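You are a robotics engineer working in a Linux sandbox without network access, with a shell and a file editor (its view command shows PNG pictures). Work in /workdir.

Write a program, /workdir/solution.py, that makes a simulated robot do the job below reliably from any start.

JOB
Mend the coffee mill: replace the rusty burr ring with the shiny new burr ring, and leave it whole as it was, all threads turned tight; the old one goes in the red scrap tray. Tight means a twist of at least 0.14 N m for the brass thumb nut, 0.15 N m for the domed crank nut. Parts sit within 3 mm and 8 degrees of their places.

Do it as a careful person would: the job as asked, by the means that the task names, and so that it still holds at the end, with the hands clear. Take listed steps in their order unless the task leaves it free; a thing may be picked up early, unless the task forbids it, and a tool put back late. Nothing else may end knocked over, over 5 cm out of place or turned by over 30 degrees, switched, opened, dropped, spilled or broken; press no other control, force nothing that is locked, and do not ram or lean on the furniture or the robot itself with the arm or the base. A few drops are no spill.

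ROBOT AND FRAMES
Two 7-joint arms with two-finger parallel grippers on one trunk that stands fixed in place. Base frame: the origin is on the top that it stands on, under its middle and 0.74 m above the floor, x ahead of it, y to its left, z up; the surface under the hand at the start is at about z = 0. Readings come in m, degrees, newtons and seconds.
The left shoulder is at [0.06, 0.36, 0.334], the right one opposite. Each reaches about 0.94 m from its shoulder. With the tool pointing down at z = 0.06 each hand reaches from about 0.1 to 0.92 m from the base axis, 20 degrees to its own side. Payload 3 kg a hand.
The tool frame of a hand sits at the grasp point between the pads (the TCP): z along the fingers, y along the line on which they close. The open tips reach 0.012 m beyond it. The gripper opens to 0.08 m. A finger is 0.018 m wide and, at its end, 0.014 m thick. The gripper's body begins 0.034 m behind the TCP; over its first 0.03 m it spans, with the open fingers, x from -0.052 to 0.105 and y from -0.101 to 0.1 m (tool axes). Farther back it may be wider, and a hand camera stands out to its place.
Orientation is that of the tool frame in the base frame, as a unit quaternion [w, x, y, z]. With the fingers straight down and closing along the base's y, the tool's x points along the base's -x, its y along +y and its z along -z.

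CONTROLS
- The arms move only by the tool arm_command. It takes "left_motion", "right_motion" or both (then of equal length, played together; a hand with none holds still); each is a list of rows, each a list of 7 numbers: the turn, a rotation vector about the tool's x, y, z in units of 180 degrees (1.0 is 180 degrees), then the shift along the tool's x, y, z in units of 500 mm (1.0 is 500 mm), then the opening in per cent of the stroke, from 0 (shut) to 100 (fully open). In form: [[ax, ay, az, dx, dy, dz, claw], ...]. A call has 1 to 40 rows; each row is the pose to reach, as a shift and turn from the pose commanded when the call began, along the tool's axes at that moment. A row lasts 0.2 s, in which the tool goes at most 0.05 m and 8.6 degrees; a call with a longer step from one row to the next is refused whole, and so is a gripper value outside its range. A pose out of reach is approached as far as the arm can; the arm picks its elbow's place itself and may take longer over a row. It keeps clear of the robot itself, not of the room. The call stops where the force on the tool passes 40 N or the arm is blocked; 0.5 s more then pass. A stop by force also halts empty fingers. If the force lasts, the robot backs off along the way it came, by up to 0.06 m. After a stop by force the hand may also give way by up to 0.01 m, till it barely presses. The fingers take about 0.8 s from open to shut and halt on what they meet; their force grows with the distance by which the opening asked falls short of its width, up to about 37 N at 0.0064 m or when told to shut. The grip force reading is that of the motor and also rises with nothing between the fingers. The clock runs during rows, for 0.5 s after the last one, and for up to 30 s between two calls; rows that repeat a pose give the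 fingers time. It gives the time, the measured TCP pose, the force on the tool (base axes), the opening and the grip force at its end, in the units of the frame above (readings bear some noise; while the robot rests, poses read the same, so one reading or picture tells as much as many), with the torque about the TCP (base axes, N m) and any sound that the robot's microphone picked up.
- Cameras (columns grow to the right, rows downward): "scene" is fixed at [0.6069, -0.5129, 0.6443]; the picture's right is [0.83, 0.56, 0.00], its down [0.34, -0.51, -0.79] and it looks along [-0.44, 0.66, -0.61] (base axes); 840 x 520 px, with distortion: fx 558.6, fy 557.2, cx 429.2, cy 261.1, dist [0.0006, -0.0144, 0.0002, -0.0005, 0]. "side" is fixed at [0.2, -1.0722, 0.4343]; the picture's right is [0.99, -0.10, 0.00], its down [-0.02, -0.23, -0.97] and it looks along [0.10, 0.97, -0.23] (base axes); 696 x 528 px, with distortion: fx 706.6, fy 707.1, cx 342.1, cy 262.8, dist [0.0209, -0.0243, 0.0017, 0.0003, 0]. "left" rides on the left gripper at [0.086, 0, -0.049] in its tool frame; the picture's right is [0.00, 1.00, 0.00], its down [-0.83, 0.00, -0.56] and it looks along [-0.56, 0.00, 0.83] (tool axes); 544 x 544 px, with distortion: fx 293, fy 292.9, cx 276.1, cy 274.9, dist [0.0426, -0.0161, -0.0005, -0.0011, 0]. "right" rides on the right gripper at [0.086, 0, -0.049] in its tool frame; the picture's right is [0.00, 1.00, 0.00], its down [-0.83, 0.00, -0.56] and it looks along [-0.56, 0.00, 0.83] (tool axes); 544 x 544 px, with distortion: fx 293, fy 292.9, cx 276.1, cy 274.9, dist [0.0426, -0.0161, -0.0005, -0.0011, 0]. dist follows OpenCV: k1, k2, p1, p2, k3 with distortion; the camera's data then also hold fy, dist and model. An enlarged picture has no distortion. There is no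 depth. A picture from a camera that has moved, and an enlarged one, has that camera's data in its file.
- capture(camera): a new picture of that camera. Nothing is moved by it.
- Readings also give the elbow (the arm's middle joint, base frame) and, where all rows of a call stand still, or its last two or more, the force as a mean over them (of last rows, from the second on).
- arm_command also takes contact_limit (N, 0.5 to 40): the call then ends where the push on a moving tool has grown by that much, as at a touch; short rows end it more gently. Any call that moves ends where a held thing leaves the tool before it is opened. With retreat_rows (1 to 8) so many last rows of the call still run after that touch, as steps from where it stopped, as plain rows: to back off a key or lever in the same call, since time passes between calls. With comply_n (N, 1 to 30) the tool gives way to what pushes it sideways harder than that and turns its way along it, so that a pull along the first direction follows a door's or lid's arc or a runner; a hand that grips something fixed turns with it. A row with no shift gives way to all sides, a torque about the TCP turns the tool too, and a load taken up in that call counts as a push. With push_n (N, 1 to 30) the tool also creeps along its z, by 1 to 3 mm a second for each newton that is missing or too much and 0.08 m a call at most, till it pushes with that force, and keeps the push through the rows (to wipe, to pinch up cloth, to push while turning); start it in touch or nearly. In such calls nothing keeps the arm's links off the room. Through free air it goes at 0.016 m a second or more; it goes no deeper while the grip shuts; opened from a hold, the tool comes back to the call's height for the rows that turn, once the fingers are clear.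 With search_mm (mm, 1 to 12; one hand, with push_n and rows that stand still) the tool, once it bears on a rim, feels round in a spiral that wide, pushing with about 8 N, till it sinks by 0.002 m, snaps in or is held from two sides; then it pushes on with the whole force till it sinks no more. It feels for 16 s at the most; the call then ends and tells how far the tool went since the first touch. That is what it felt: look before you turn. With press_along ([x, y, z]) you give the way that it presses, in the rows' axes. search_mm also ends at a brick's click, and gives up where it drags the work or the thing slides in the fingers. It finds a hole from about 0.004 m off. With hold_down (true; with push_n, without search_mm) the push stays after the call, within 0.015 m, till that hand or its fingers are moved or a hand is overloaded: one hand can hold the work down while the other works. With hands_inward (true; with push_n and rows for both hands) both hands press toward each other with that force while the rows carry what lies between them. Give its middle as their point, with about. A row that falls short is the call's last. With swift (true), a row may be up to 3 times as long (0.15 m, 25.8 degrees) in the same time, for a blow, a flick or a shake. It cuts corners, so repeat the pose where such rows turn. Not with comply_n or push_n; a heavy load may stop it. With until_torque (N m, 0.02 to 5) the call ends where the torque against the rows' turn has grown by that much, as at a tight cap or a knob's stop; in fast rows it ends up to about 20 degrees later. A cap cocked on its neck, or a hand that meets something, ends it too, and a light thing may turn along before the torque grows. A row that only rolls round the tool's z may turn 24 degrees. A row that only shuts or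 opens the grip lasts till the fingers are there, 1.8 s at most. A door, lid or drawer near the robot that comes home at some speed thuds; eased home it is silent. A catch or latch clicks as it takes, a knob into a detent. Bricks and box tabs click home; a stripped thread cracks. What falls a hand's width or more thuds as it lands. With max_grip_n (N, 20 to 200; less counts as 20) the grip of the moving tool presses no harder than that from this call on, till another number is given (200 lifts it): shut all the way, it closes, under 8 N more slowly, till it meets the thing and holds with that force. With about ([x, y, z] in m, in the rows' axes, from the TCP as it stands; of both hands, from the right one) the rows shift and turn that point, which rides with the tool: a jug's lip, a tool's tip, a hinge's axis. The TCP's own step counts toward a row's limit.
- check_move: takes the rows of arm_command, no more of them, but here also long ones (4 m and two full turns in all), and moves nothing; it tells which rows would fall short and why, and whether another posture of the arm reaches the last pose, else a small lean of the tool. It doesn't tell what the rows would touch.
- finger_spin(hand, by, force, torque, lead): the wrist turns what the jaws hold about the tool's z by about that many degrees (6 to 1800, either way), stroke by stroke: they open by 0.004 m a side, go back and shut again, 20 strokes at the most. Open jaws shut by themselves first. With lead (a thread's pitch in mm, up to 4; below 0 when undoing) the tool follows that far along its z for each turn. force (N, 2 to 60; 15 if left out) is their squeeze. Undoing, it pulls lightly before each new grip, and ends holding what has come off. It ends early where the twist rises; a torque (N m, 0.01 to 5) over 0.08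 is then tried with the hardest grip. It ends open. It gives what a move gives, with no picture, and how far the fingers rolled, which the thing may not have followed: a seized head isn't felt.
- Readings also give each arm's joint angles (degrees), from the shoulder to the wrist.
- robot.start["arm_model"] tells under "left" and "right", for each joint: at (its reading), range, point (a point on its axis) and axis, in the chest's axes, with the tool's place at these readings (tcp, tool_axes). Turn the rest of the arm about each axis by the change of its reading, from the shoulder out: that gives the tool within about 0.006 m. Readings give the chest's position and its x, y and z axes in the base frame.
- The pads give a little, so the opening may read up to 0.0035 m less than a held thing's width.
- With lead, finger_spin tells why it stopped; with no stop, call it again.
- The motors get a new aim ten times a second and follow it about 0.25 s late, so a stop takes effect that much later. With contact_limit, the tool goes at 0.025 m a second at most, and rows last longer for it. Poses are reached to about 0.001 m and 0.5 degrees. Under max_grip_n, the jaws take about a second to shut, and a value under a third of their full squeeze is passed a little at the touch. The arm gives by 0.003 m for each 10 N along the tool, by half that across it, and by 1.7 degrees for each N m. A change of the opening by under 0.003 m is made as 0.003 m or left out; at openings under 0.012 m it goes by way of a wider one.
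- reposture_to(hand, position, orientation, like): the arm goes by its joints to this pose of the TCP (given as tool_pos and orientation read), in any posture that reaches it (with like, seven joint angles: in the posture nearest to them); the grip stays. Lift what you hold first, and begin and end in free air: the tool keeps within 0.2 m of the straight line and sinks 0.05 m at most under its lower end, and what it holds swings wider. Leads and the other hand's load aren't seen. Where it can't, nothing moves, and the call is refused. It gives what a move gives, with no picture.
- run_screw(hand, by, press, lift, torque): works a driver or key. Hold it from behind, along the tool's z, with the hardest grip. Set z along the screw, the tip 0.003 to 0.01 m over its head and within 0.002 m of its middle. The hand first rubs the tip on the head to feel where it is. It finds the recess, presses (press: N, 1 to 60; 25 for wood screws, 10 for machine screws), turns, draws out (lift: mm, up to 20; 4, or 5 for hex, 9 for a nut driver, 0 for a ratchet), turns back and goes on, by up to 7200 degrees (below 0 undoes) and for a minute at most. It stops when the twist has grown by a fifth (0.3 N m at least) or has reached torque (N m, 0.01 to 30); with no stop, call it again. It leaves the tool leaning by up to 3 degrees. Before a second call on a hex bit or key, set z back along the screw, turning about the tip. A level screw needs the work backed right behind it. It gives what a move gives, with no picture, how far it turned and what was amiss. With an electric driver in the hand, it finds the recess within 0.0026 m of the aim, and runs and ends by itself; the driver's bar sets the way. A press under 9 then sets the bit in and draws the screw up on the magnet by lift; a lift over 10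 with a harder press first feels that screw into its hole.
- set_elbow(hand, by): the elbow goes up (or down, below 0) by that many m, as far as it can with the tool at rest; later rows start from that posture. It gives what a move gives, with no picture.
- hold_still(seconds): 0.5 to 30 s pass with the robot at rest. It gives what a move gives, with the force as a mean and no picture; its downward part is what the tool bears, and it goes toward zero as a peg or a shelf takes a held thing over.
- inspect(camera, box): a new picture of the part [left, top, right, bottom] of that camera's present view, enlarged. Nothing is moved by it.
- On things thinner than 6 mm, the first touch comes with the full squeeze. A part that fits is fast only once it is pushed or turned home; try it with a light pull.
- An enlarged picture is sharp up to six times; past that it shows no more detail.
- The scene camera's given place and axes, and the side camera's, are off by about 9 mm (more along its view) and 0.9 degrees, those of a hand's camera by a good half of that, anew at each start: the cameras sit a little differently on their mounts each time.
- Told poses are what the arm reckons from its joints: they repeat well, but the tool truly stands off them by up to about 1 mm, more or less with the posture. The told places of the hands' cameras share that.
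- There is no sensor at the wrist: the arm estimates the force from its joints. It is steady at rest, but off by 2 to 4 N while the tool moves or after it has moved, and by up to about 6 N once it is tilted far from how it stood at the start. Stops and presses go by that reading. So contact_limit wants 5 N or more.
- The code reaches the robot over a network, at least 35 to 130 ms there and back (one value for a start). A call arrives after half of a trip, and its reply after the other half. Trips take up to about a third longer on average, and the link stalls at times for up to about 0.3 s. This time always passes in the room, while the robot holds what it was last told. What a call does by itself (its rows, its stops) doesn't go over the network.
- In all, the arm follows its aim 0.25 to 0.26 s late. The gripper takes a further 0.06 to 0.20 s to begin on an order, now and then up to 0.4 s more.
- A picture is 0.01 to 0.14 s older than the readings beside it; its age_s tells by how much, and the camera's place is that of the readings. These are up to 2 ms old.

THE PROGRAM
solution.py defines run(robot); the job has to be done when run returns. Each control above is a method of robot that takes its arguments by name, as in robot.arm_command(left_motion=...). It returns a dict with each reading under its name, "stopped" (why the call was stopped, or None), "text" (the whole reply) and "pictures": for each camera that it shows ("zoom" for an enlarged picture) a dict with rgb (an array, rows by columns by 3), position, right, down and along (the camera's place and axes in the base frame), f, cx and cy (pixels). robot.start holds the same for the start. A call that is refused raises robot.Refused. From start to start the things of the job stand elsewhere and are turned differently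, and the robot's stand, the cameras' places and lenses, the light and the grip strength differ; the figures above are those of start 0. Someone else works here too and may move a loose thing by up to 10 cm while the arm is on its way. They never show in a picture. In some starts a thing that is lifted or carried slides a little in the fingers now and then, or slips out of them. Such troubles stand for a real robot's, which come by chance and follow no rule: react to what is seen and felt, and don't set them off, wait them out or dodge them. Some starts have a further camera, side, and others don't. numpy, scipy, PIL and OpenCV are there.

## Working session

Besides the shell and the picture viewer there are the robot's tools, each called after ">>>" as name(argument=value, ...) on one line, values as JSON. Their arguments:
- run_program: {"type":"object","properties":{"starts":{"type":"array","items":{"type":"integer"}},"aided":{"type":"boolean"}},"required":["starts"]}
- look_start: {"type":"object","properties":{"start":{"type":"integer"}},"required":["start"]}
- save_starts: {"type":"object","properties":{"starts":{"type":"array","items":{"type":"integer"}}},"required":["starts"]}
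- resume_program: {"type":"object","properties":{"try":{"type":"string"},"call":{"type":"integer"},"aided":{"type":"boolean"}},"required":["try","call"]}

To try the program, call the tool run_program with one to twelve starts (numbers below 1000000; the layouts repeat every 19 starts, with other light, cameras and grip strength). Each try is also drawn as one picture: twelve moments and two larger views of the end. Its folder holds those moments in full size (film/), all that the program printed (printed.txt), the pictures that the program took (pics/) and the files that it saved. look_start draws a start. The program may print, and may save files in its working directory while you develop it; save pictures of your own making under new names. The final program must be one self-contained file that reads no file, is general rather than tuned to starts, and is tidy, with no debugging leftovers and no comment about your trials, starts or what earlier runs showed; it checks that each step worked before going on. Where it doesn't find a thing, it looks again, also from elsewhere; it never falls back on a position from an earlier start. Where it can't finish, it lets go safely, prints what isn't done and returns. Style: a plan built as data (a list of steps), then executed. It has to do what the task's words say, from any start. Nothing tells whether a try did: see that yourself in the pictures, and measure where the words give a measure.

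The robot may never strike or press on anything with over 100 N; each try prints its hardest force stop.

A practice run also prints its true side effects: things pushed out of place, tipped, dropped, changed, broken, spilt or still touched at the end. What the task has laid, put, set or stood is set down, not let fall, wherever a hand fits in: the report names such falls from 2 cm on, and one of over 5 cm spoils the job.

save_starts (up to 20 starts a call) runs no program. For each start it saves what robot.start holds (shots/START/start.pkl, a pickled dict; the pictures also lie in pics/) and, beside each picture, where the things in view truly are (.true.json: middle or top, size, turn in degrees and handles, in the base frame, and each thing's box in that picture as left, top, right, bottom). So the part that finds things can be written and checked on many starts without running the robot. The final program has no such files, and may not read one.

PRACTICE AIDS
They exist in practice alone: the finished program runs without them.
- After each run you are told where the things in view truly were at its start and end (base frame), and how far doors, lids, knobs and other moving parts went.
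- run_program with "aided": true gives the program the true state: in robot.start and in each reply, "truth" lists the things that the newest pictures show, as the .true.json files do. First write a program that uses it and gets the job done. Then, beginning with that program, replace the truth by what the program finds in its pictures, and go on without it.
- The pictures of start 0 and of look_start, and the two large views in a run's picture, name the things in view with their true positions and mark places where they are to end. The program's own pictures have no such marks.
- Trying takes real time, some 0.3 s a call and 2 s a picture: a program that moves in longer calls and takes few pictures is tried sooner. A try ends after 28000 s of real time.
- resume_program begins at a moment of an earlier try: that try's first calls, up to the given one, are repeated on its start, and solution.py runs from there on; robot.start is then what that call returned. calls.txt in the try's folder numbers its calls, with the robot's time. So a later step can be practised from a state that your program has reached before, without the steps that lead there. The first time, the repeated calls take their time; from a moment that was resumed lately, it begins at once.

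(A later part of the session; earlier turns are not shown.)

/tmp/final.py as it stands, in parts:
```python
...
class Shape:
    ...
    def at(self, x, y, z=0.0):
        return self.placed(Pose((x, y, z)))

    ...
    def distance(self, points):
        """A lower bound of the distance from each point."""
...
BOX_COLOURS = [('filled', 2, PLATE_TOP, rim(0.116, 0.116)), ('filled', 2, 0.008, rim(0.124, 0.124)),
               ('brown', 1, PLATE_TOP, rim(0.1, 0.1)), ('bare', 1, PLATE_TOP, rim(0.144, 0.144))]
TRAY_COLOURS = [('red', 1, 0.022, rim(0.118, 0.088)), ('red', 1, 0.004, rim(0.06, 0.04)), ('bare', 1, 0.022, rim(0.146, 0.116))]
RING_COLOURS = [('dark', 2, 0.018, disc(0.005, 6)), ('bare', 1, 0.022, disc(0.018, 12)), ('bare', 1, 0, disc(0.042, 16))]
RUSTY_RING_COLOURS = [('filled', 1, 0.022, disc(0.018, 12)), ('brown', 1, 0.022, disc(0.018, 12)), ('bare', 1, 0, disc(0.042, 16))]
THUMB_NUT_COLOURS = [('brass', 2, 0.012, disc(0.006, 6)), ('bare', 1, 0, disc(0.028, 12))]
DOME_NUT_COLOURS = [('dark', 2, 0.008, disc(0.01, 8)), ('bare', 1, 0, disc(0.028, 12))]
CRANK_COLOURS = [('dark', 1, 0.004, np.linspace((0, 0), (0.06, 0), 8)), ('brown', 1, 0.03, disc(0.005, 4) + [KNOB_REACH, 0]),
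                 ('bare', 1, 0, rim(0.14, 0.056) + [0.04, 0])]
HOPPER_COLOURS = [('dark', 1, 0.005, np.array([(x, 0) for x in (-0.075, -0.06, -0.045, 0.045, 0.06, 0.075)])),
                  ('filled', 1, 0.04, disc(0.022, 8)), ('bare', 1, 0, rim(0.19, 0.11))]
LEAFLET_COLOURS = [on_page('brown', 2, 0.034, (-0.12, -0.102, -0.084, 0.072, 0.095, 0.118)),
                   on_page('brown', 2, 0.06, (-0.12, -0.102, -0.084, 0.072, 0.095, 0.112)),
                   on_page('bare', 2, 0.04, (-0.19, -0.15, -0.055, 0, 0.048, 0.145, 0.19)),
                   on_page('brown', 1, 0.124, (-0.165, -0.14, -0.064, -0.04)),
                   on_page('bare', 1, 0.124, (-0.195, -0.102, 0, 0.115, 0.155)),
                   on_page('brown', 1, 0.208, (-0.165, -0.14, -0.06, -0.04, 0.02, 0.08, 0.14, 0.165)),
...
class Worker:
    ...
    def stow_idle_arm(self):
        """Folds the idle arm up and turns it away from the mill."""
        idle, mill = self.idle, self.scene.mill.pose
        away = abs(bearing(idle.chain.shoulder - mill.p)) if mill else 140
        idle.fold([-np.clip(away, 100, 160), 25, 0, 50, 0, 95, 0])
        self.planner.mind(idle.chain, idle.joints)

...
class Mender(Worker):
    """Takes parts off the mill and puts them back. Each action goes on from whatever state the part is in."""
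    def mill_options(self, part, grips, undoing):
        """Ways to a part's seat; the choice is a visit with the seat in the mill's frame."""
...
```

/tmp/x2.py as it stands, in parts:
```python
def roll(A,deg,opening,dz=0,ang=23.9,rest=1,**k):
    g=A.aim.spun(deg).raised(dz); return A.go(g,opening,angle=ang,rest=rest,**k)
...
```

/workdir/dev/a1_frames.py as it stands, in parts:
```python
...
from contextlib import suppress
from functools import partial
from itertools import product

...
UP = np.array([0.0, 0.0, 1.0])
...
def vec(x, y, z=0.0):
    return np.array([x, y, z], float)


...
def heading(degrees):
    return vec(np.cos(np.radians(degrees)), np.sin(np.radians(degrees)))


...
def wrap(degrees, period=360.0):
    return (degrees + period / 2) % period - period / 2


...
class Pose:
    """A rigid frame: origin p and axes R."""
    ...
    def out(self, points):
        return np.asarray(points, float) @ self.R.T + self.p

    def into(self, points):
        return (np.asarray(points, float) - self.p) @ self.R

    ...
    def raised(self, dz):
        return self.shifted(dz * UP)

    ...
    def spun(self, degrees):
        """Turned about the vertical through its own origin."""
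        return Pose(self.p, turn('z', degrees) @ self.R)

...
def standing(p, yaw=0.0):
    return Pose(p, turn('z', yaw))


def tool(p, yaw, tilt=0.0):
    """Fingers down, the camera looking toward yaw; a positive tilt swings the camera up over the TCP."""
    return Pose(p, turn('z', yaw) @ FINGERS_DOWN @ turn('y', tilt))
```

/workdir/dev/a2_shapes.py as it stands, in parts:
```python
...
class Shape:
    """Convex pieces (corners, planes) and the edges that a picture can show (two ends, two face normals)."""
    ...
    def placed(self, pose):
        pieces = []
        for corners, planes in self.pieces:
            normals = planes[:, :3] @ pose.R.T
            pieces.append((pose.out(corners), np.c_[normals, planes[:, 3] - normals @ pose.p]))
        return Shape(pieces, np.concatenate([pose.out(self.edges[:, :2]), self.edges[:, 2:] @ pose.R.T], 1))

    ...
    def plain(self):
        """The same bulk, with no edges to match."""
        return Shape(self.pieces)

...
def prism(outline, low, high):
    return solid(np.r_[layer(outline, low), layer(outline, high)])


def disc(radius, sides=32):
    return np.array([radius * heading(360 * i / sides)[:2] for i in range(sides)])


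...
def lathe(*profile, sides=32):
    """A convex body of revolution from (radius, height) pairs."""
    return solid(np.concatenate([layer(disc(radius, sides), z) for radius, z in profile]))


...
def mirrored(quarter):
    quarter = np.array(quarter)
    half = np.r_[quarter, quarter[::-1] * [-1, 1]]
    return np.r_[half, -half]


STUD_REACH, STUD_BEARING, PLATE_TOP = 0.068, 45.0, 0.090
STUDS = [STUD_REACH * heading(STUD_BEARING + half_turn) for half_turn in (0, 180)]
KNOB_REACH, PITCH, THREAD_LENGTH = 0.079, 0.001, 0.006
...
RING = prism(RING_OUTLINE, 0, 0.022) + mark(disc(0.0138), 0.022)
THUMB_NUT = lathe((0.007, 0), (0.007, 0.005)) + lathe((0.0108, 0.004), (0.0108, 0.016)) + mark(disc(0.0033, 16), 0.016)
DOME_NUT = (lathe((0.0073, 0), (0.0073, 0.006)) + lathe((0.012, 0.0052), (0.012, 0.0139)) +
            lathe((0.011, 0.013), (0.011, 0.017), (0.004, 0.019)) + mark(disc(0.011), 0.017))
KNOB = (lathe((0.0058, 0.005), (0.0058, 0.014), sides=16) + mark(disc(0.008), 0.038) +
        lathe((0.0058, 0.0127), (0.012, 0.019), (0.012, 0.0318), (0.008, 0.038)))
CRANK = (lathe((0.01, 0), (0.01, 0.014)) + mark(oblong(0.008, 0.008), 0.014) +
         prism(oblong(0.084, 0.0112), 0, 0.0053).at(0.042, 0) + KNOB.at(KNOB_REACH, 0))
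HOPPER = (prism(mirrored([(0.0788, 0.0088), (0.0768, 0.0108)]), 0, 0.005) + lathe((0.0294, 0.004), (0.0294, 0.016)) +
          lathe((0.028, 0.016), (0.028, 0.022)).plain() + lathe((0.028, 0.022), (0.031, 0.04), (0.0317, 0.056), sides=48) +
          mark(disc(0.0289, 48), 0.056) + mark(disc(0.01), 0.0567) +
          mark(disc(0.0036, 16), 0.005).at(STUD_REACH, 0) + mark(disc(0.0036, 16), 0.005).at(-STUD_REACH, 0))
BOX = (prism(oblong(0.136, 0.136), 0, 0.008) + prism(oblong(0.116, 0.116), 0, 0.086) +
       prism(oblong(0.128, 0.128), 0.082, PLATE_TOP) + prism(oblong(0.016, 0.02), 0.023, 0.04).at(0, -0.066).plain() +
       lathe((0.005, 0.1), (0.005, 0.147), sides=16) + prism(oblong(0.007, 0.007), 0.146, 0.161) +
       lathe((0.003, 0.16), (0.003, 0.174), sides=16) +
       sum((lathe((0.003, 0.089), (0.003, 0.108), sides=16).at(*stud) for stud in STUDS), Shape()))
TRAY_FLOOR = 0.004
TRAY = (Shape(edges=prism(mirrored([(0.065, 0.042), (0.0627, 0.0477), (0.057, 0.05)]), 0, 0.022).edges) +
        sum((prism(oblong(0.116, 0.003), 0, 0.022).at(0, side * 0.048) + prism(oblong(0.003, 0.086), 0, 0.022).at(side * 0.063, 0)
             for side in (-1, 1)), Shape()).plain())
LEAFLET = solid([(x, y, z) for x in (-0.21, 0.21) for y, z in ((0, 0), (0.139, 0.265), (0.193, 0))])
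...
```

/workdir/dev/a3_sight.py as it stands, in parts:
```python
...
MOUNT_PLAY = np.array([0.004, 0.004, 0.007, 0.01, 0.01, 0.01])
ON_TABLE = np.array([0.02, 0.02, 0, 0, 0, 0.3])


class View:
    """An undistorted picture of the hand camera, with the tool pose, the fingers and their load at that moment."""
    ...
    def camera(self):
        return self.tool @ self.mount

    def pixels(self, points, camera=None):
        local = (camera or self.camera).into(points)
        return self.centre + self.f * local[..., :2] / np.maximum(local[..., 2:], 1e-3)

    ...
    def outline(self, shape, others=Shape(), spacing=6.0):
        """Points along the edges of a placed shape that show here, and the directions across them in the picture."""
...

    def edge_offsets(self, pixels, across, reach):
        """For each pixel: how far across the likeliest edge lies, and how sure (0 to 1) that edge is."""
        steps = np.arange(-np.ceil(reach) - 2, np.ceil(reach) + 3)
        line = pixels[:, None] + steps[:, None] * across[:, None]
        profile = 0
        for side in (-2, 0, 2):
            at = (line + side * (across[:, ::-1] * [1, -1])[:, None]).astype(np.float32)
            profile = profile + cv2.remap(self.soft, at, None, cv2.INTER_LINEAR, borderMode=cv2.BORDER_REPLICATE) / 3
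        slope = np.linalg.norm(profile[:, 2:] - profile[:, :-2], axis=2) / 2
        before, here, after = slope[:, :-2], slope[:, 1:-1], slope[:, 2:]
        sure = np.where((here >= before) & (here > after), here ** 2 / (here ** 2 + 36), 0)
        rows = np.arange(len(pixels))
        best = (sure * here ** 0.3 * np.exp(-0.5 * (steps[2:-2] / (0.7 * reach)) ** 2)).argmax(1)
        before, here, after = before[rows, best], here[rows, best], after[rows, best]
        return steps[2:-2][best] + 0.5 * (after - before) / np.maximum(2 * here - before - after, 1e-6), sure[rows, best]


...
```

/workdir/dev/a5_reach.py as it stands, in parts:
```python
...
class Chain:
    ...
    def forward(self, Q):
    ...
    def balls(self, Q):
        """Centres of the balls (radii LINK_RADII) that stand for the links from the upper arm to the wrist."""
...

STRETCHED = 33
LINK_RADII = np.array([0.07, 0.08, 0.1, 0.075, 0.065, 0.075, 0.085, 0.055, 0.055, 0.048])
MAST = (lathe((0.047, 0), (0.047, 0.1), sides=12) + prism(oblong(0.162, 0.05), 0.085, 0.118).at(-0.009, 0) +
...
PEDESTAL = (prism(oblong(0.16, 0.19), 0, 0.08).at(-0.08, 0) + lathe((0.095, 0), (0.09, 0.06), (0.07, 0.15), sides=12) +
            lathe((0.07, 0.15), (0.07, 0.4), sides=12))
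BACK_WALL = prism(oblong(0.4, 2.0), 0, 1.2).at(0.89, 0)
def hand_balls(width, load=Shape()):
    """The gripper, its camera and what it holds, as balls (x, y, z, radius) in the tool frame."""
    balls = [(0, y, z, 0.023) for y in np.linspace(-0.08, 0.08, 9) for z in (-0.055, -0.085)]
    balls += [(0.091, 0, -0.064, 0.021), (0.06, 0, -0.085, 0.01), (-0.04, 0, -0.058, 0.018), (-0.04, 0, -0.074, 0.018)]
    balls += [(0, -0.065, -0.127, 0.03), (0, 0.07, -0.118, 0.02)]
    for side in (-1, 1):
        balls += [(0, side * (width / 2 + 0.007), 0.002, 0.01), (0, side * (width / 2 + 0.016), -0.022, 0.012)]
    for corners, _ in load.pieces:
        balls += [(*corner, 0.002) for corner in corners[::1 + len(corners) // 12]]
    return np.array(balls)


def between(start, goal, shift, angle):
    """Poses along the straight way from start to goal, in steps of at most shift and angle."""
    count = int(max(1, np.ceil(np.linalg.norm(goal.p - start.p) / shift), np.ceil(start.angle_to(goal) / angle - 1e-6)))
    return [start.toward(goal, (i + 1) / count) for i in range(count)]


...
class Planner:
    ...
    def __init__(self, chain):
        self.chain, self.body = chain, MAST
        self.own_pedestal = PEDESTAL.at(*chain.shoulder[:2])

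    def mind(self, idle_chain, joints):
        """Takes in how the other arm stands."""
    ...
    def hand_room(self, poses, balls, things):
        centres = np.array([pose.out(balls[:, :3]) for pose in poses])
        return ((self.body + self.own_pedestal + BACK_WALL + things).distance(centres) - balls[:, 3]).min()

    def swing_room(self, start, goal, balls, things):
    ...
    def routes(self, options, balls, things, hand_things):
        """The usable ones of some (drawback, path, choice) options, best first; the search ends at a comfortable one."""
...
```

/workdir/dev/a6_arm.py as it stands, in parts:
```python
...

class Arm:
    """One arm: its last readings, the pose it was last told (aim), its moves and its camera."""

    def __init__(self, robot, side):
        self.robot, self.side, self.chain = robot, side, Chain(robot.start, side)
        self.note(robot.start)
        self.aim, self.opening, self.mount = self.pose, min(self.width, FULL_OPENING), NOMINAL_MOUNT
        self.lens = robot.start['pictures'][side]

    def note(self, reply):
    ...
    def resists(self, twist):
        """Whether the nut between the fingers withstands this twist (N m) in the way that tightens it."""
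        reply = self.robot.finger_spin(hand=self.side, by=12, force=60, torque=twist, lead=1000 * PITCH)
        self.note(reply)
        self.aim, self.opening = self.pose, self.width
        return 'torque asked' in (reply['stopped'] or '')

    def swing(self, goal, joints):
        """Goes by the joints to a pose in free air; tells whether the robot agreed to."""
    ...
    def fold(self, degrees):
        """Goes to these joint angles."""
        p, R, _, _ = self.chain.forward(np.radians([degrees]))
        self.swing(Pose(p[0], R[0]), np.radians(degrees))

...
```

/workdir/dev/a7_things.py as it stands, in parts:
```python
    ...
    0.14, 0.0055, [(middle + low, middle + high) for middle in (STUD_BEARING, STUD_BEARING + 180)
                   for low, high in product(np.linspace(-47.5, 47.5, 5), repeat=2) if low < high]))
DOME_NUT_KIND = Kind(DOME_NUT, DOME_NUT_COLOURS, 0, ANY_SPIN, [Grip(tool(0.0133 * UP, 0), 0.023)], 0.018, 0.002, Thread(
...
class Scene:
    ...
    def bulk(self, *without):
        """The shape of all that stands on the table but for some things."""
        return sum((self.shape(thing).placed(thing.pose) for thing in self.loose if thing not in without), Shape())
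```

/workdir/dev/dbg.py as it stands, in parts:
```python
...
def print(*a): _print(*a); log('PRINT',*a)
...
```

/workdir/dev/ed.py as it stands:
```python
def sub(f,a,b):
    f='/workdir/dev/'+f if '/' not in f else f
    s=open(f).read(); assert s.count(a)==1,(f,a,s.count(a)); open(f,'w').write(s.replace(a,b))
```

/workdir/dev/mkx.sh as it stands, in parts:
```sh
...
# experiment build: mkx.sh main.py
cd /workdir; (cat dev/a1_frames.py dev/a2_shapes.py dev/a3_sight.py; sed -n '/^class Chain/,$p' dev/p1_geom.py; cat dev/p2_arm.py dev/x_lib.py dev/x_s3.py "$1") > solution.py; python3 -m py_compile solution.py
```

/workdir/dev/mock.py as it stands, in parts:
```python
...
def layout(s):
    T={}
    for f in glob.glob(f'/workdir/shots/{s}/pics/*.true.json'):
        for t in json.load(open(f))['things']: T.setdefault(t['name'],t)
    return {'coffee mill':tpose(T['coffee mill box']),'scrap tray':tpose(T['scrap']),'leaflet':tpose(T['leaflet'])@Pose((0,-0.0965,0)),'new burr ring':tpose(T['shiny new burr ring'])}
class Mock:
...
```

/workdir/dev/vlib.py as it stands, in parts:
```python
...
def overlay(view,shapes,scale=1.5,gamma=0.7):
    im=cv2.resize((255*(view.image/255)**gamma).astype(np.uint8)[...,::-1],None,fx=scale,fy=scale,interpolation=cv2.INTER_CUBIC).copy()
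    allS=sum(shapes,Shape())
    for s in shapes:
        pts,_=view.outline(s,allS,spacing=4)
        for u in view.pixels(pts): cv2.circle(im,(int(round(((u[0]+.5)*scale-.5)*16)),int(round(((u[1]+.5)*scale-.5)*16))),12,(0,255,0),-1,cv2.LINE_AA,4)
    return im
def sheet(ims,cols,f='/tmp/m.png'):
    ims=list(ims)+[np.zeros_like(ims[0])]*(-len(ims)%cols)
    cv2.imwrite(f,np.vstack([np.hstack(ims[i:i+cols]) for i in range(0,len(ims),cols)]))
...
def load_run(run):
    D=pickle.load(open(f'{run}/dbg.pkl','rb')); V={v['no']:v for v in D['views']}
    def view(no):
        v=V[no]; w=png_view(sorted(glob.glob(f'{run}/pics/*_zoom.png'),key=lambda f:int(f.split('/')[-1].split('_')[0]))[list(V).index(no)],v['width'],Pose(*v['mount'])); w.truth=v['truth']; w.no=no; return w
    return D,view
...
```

```bash
cd /workdir; cp -r dev /tmp/dev_bak1; python3 - <<'E'
exec(open('/workdir/dev/ed.py').read())
# planner: the robot's own margin round the pedestals
sub('a5_reach.py',"""        self.own_pedestal = PEDESTAL.at(*chain.shoulder[:2])
""","""        self.own_pedestal = PEDESTAL.at(*chain.shoulder[:2])
        self.pedestals = self.own_pedestal + PEDESTAL.at(*chain.shoulder[:2] * [1, -1])
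""")
sub('a5_reach.py',"""        return ((self.body + self.own_pedestal + BACK_WALL + things).distance(centres) - balls[:, 3]).min()
""","""        kept_off = (self.pedestals.distance(centres) - balls[:, 3]).min() - PEDESTAL_MARGIN
        return kept_off if kept_off < 0 else ((self.body + BACK_WALL + things).distance(centres) - balls[:, 3]).min()
""")
sub('a5_reach.py',"STRETCHED = 33\n","STRETCHED, PEDESTAL_MARGIN = 33, 0.031\n")
sub('a7_things.py',"product(np.linspace(-47.5, 47.5, 5), repeat=2) if low < high]))","product(np.linspace(-47.5, 47.5, 13), repeat=2) if high - low > 12]))")
E
cat > /tmp/t.py <<'E'
exec(open('/workdir/dev/mock.py').read().split("if __name__")[0])
for n in (5,10,11,12,15,14,4):
    R=Mock(n); M=Mender(R); L=layout(n); S=M.scene
    for k,p in L.items(): S.things[k].pose=p
    M.stow_idle_arm()
    for k in ('domed nut','crank'): S.things[k].fitted=False
    for k in ('first thumb nut','second thumb nut'):
      part=S.things[k]
      for und in (True,False):
        t=time.time(); r=M.planner.routes(M.mill_options(part,part.kind.grips,und),hand_balls(0.03),S.bulk(),S.bulk(S.mill))
        print(n,k,und,round(time.time()-t,1),[(round(x.merit,2),round(x.choice.sweep)) for x in r[:3]],max([abs(round(x.choice.sweep)) for x in r]+[0]))
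E
python3 /tmp/t.py | sed 's/np.float64//g'
```

```text
5 first thumb nut True 0.1 [((1.99), 95), ((1.8), 95)] 95
5 first thumb nut False 0.1 [((2.0), -95)] 95
5 second thumb nut True 8.6 [((0.88), 87), ((0.84), 87), ((0.81), 79)] 87
5 second thumb nut False 6.7 [((0.78), -87), ((0.7), -79), ((0.7), -79)] 87
10 first thumb nut True 0.1 [((2.0), 95)] 95
10 first thumb nut False 0.1 [((1.99), -95)] 95
10 second thumb nut True 0.2 [((1.62), 71), ((1.6), 71)] 71
10 second thumb nut False 0.1 [((1.6), -71), ((1.58), -71)] 71
11 first thumb nut True 0.1 [((1.99), 95)] 95
11 first thumb nut False 0.1 [((1.98), -95)] 95
11 second thumb nut True 6.0 [((1.27), 95), ((1.22), 95), ((1.19), 87)] 95
11 second thumb nut False 5.1 [((1.25), -95), ((1.25), -95), ((1.18), -87)] 95
12 first thumb nut True 0.1 [((2.0), 95)] 95
12 first thumb nut False 0.1 [((1.99), -95)] 95
12 second thumb nut True 0.4 [] 0
12 second thumb nut False 0.3 [] 0
15 first thumb nut True 0.1 [((1.99), 95)] 95
15 first thumb nut False 0.1 [((1.98), -95)] 95
15 second thumb nut True 0.4 [] 0
15 second thumb nut False 0.3 [] 0
14 first thumb nut True 0.1 [((2.0), 95), ((1.49), 95)] 95
14 first thumb nut False 0.1 [((1.98), -95), ((1.5), -95)] 95
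14 second thumb nut True 4.7 [((1.3), 40), ((1.28), 40), ((1.26), 48)] 95
14 second thumb nut False 3.9 [((1.29), -40), ((1.28), -40), ((1.25), -48)] 95
4 first thumb nut True 0.1 [((2.0), 95), ((1.01), 95)] 95
4 first thumb nut False 0.1 [((1.99), -95), ((1.54), -95)] 95
4 second thumb nut True 0.1 [((2.0), 95)] 95
4 second thumb nut False 0.1 [((1.99), -95)] 95
```

```bash
cd /workdir; grep -n "best_match hopper\|best_match rusty\|check_load  hopper\|best_match coffee" runs/043_start47/log.txt | cut -c1-130 | sed -n 1,12p
```

```text
25:  =best_match coffee mill (0.1873,0.1229,0.0000|-42.4,0.0) ([18], 0.75) was (0.1880,0.1240,0.0000|48.0,0.0)
59:  =best_match coffee mill (0.1844,0.1213,0.0000|-42.4,0.0) ([44, 46], 0.65) was (0.1844,0.1211,0.0000|-42.4,0.0)
118:  =best_match coffee mill (0.1840,0.1213,0.0000|-42.6,0.0) ([81, 83], 0.58) was (0.1844,0.1213,0.0000|-42.4,0.0)
157:  =best_match coffee mill (0.1846,0.1212,0.0000|-42.4,0.0) ([108, 110], 0.66) was (0.1840,0.1213,0.0000|-42.6,0.0)
218:  =best_match coffee mill (0.1849,0.1212,0.0000|-42.4,0.0) ([146, 148], 0.67) was (0.1846,0.1212,0.0000|-42.4,0.0)
278:  =best_match coffee mill (0.1838,0.1220,0.0000|-42.4,0.0) ([184, 186], 0.68) was (0.1849,0.1212,0.0000|-42.4,0.0)
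285:  =check_load  hopper fresh inside [-0.2  0.   0.4][0. 0. 0.] seen [ 0.  -0.   0.8][-0.  -0.1  0.2] ([192], 0.49)
298:  =check_load  hopper  inside [-0.3  0.   0.3][ 0. -0.  0.] seen [-0.1  0.   0.7][-0.1 -0.5  0.2] ([199], 0.59)
308:  =best_match hopper (0.4836,-0.3915,0.0000|29.7,0.0) ([205], 0.7) was (0.4839,-0.3922,0.0000|29.7,0.0)
316:  =best_match coffee mill (0.1844,0.1223,0.0000|-42.5,0.0) ([211], 0.87) was (0.1838,0.1220,0.0000|-42.4,0.0)
352:  =best_match rusty burr ring (0.2504,-0.1559,0.0040|29.8,0.0) ([235], 0.59) was (0.2499,-0.1570,0.0040|30.0,0.0)
420:  =best_match coffee mill (0.1844,0.1223,0.0000|-42.5,0.0) ([282], 0.93) was (0.1844,0.1223,0.0000|-42.5,0.0)
```

```bash
cd /workdir; cat > /tmp/t.py <<'E'
exec(open('/workdir/dev/vlib.py').read())
D,view=load_run('/workdir/runs/043_start47')
sheet([overlay(view(n),[],0.8,0.55) for n in (184,205,211,235,59 if 0 else 46,282)],3)
E
python3 /tmp/t.py
```

```text
(no output)
```

View /tmp/m.png

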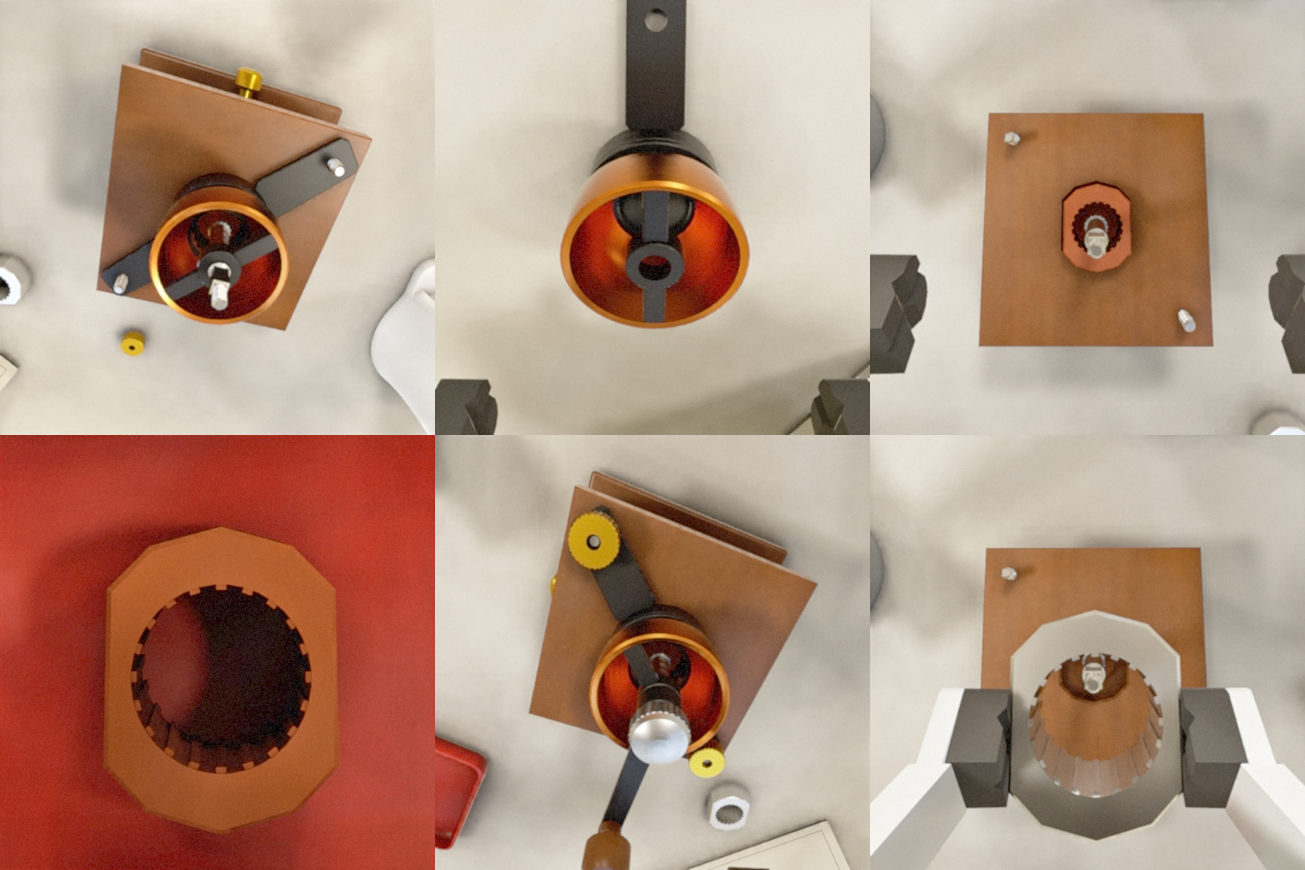

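```bash
cd /workdir; python3 - <<'E'
exec(open('/workdir/dev/ed.py').read())
# ---- frames / sight
sub('a1_frames.py',"from functools import partial\n","from functools import cached_property, partial\n")
sub('a3_sight.py',"""ON_TABLE = np.array([0.02, 0.02, 0, 0, 0, 0.3])
""","""ON_TABLE = np.array([0.02, 0.02, 0, 0, 0, 0.3])
ADRIFT = np.array([0.01, 0.01, 0.003, 0.12, 0.12, 0.3])
SCAN_STEP, SCAN_DIRECTIONS = 0.002, 12
""")
sub('a3_sight.py',"""    def edge_offsets(self, pixels, across, reach):""",'''    @cached_property
    def edge_maps(self):
        """For each direction across an edge: how clearly (0 to 1) each pixel lies on such an edge."""
        down, right = np.gradient(self.soft, axis=(0, 1))
        squares = np.array([((x * right + y * down) ** 2).sum(2) for x, y in disc(1, 2 * SCAN_DIRECTIONS)[:SCAN_DIRECTIONS]], np.float32)
        along = np.roll(squares, SCAN_DIRECTIONS // 2, 0)
        return np.maximum(squares - 3 * along, 0) / (squares + along + 25)

    def edge_offsets(self, pixels, across, reach):''')
open('/workdir/dev/a3_sight.py','a').write('''

def edge_scan(views, shape, places, yaws):
    """How well (0 to 1) a shape fits the edges of the pictures, for each yaw and each of some places near each other."""
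    centre, scores, counts = places.mean(0), np.zeros((len(yaws), len(places))), np.zeros((len(yaws), 1))
    for view in views:
        scale = view.f / np.linalg.norm(centre - view.camera.p)
        blot = 2 * int(0.6 * SCAN_STEP * scale) + 1
        maps = np.pad([cv2.blur(cv2.dilate(edges, np.ones((blot, blot))), (blot, blot)) for edges in view.edge_maps], [[0], [1], [1]])
        shifts = np.rint(view.pixels(places) - view.pixels(centre)).astype(int)
        for i, yaw in enumerate(yaws):
            points, across = view.outline(shape.placed(standing(centre, yaw)), spacing=0.003 * scale)
            directions = np.rint(np.arctan2(across[:, 1], across[:, 0]) / np.pi * SCAN_DIRECTIONS).astype(int) % SCAN_DIRECTIONS
            at = np.clip(np.rint(view.pixels(points)).astype(int)[:, None] + shifts + 1, 0, np.array(maps.shape[:0:-1]) - 1)
            scores[i] += maps[directions[:, None], at[..., 1], at[..., 0]].sum(0)
            counts[i] += len(points)
    return scores / (counts + 5)
''')
# ---- reach
sub('a5_reach.py',"(0.091, 0, -0.064, 0.021), (0.06,","(0.091, 0, -0.064, 0.021), (0.096, 0, -0.045, 0.01), (0.06,")
sub('a5_reach.py',"STRETCHED, PEDESTAL_MARGIN = 33, 0.031\n","STRETCHED, PEDESTAL_MARGIN = 33, 0.022\n")
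sub('a5_reach.py',"""def between(start, goal, shift, angle):""",'''def clears_ground(pose, ground=0.0):
    """Whether the finger tips, the camera and the back of a leaning hand stay off a level surface."""
    corners = [(0.009, 0, 0.012), (-0.009, 0, 0.012), (0.105, 0, -0.036), (-0.052, 0, -0.034)]
    return (pose.out(corners)[:, 2] - ground > [0.0005, 0.0005, 0.004, 0.004]).all()


def between(start, goal, shift, angle):''')
sub('a6_arm.py','''        """Goes to these joint angles."""
        p, R, _, _ = self.chain.forward(np.radians([degrees]))
        self.swing(''','''        """Goes to these joint angles; tells whether the robot agreed to."""
        p, R, _, _ = self.chain.forward(np.radians([degrees]))
        return self.swing(''')
sub('a6_arm.py','''        """Whether the nut between the fingers withstands this twist (N m) in the way that tightens it."""
        reply = self.robot.finger_spin(hand=self.side, by=12, force=60, torque=twist, lead=1000 * PITCH)
        self.note(reply)
        self.aim, self.opening = self.pose, self.width
        return 'torque asked' in (reply['stopped'] or '')''','''        """Whether the nut between the fingers withstands this twist (N m) in the way that tightens it."""
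        self.note(self.robot.finger_spin(hand=self.side, by=12, force=60, torque=twist, lead=1000 * PITCH))
        self.aim = self.pose
        return 'torque asked' in (self.stopped or '')''')
sub('a6_arm.py','''class Arm:
''','''class NoWay(Trouble):
    """The arm can't get where it should."""


class Arm:
''')
E
cat > dev/a7_things.py <<'E'


# ---------------------------------------------------------------- the things of the job

# hold: the tool in the part's frame; fits: whether the part can go into the mill in this grip
Grip = namedtuple('Grip', 'hold width drawback fits', defaults=[0.0, True])
# twist: what counts as tight (N m); floor: the rise under which the hand does not follow the nut down;
# sectors: (lowest, highest) tool yaws in the mill's frame that leave room for strokes
Thread = namedtuple('Thread', 'twist floor sectors')
# How a fallen part is met. rests: the (tip, roll) in which it may lie, besides upright;
# handle: the piece by which it is taken then; point: where on that piece
Fallen = namedtuple('Fallen', 'rests handle point')
# period: the turn after which it looks the same (0: round); spins: the turns that leave it as good as it was;
# entry: how far over its seat it is clear of the spindle or stud; play: how far over it it may be let go
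Kind = namedtuple('Kind', 'shape colours period spins grips entry play fallen thread', defaults=[(0,), (), 0.0, 0.0, None, None])

ANY_SPIN = range(0, 360, 15)
RING_KIND = Kind(
    RING, RING_COLOURS, 180, (0, 180),
    [Grip(tool(0.024 * UP + 0.006 * heading(yaw), yaw, 45), 0.044 if yaw else 0.036, 0.45 * bool(yaw)) for yaw in (0, 105, 135)],
    0.096, 0.004, Fallen([(90, roll) for roll in (15, 45, 90, 135, 165)], RING, 0.013 * UP))
HOPPER_KIND = Kind(
    HOPPER, HOPPER_COLOURS, 180, (0,), [Grip(tool(0.055 * UP, yaw), 0.0638) for yaw in ANY_SPIN],
    0.089, 0.0035, Fallen([(87, 76), (87, 90), (87, 104), (180, 0)], CUP, 0.047 * UP))
CRANK_KIND = Kind(
    CRANK, CRANK_COLOURS, 360, (0,), [Grip(tool(0.014 * UP, yaw), 0.0193, 0.001 * abs(yaw)) for yaw in (0, 15, -15, 180, 165, -165)],
    0.032, 0.005, Fallen([(90, 90), (90, -90)], KNOB.at(KNOB_REACH, 0), vec(KNOB_REACH, 0, 0.026)))
KNOB_GRIPS = [Grip(tool(vec(KNOB_REACH, 0, 0.029), yaw), 0.023, 0.002 * abs(wrap(yaw, 180))) for yaw in (0, 30, -30, 150, 180, 210)]
THUMB_NUT_KIND = Kind(
    THUMB_NUT, THUMB_NUT_COLOURS, 0, ANY_SPIN, [Grip(tool(0.0135 * UP, 0), 0.0209)],
    0.018, 0.002, Fallen([(90, 0), (180, 0)], THUMB_NUT, 0.012 * UP),
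    Thread(0.14, 0.0055, [(middle + low, middle + high) for middle in (STUD_BEARING, STUD_BEARING + 180)
                          for low, high in product(np.linspace(-47.5, 47.5, 5), repeat=2) if low < high]))
DOME_NUT_KIND = Kind(
    DOME_NUT, DOME_NUT_COLOURS, 0, ANY_SPIN, [Grip(tool(0.0133 * UP, 0), 0.023)],
    0.018, 0.002, Fallen([(90, 0), (180, 0)], DOME_NUT, 0.012 * UP),
    Thread(0.15, 0.0, [(low, low + span) for span in (167, 119, 71, 47) for low in range(0, 360, 20)]))


def settled(pose):
    """Whether a thing with this pose stands upright on the table or in the tray."""
    return pose.tilt < 0.1 and pose.p[2] < TRAY_FLOOR + 1e-4


class Thing:
    """A thing on the table, or a part with its seat in the mill's frame."""

    def __init__(self, name, kind, seat=None, fitted=False):
        self.name, self.kind, self.seat, self.fitted = name, kind, seat, fitted
        self.pose, self.met, self.known, self.astray = None, False, False, False
        self.rise, self.spin, self.fetches, self.spurned = 0.0, 0.0, 0, []
        corners = kind.shape.corners
        self.middle = (corners.min(0) + corners.max(0)) / 2
        self.radius = np.linalg.norm(corners - self.middle, axis=1).max()

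    @property
    def perch(self):
        """Its pose in the mill's frame while it is on its spindle or stud."""
        return self.seat.spun(self.spin).raised(self.rise)

    @property
    def lift(self):
        """How far over its seated place the fingers take it on the mill."""
        return max(self.rise, self.kind.thread.floor) if self.kind.thread else self.rise

    def laid(self, R):
        """The pose in which it touches the ground with these axes, its middle over the origin."""
        return Pose(-R @ self.middle * [1, 1, 0] - (self.kind.shape.corners @ R[2]).min() * UP, R)


class Scene:
    """Where the things are believed to be."""

    def __init__(self):
        self.mill = Thing('coffee mill', Kind(BOX, BOX_COLOURS, 90))
        self.tray = Thing('scrap tray', Kind(TRAY, TRAY_COLOURS, 180))
        self.leaflet = Thing('leaflet', Kind(LEAFLET, LEAFLET_COLOURS, 360))
        self.parts = [Thing('domed nut', DOME_NUT_KIND, standing(0.161 * UP), True),
                      Thing('crank', CRANK_KIND, standing(0.147 * UP), True),
                      Thing('first thumb nut', THUMB_NUT_KIND, standing(STUDS[0] + 0.095 * UP), True),
                      Thing('second thumb nut', THUMB_NUT_KIND, standing(STUDS[1] + 0.095 * UP), True),
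                      Thing('hopper', HOPPER_KIND, standing(PLATE_TOP * UP, STUD_BEARING), True),
                      Thing('rusty burr ring', RING_KIND._replace(colours=RUSTY_RING_COLOURS), standing(0.082 * UP), True),
                      Thing('new burr ring', RING_KIND, standing(0.082 * UP))]
        self.things = {thing.name: thing for thing in [self.mill, self.tray, self.leaflet] + self.parts}

    def pose(self, thing):
        return self.mill.pose @ thing.perch if thing.fitted else thing.pose

    def shape(self, thing, without=()):
        """A thing's shape in its own frame; the mill's takes in the parts that are on it."""
        parts = [part for part in self.parts if part.fitted and thing is self.mill and part not in without]
        return sum((part.kind.shape.placed(part.perch) for part in parts), thing.kind.shape)

    @property
    def loose(self):
        """The things that are not on their seats, nor in the hand, nor lost."""
        return [thing for thing in self.things.values() if thing.pose and not thing.fitted and (thing.known or not thing.astray)]

    def bulk(self, *without):
        """The shape of all that stands on the table but for some things."""
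        return sum((self.shape(thing, without).placed(thing.pose) for thing in self.loose if thing not in without), Shape())

    def ground(self, point):
        """The height of what lies under a point: the table or the tray's floor."""
        return TRAY_FLOOR * bool(self.tray.pose and (np.abs(self.tray.pose.into(point)[:2]) < [0.058, 0.043]).all())
E
python3 - <<'E'
exec(open('/workdir/dev/ed.py').read())
sub('a2_shapes.py',"""HOPPER = (prism(mirrored([(0.0788, 0.0088), (0.0768, 0.0108)]), 0, 0.005) + lathe((0.0294, 0.004), (0.0294, 0.016)) +
          lathe((0.028, 0.016), (0.028, 0.022)).plain() + lathe((0.028, 0.022), (0.031, 0.04), (0.0317, 0.056), sides=48) +
""","""CUP = lathe((0.028, 0.022), (0.031, 0.04), (0.0317, 0.056), sides=48)
HOPPER = (prism(mirrored([(0.0788, 0.0088), (0.0768, 0.0108)]), 0, 0.005) + lathe((0.0294, 0.004), (0.0294, 0.016)) +
          lathe((0.028, 0.016), (0.028, 0.022)).plain() + CUP +
""")
E
```

```text
(no output)
```

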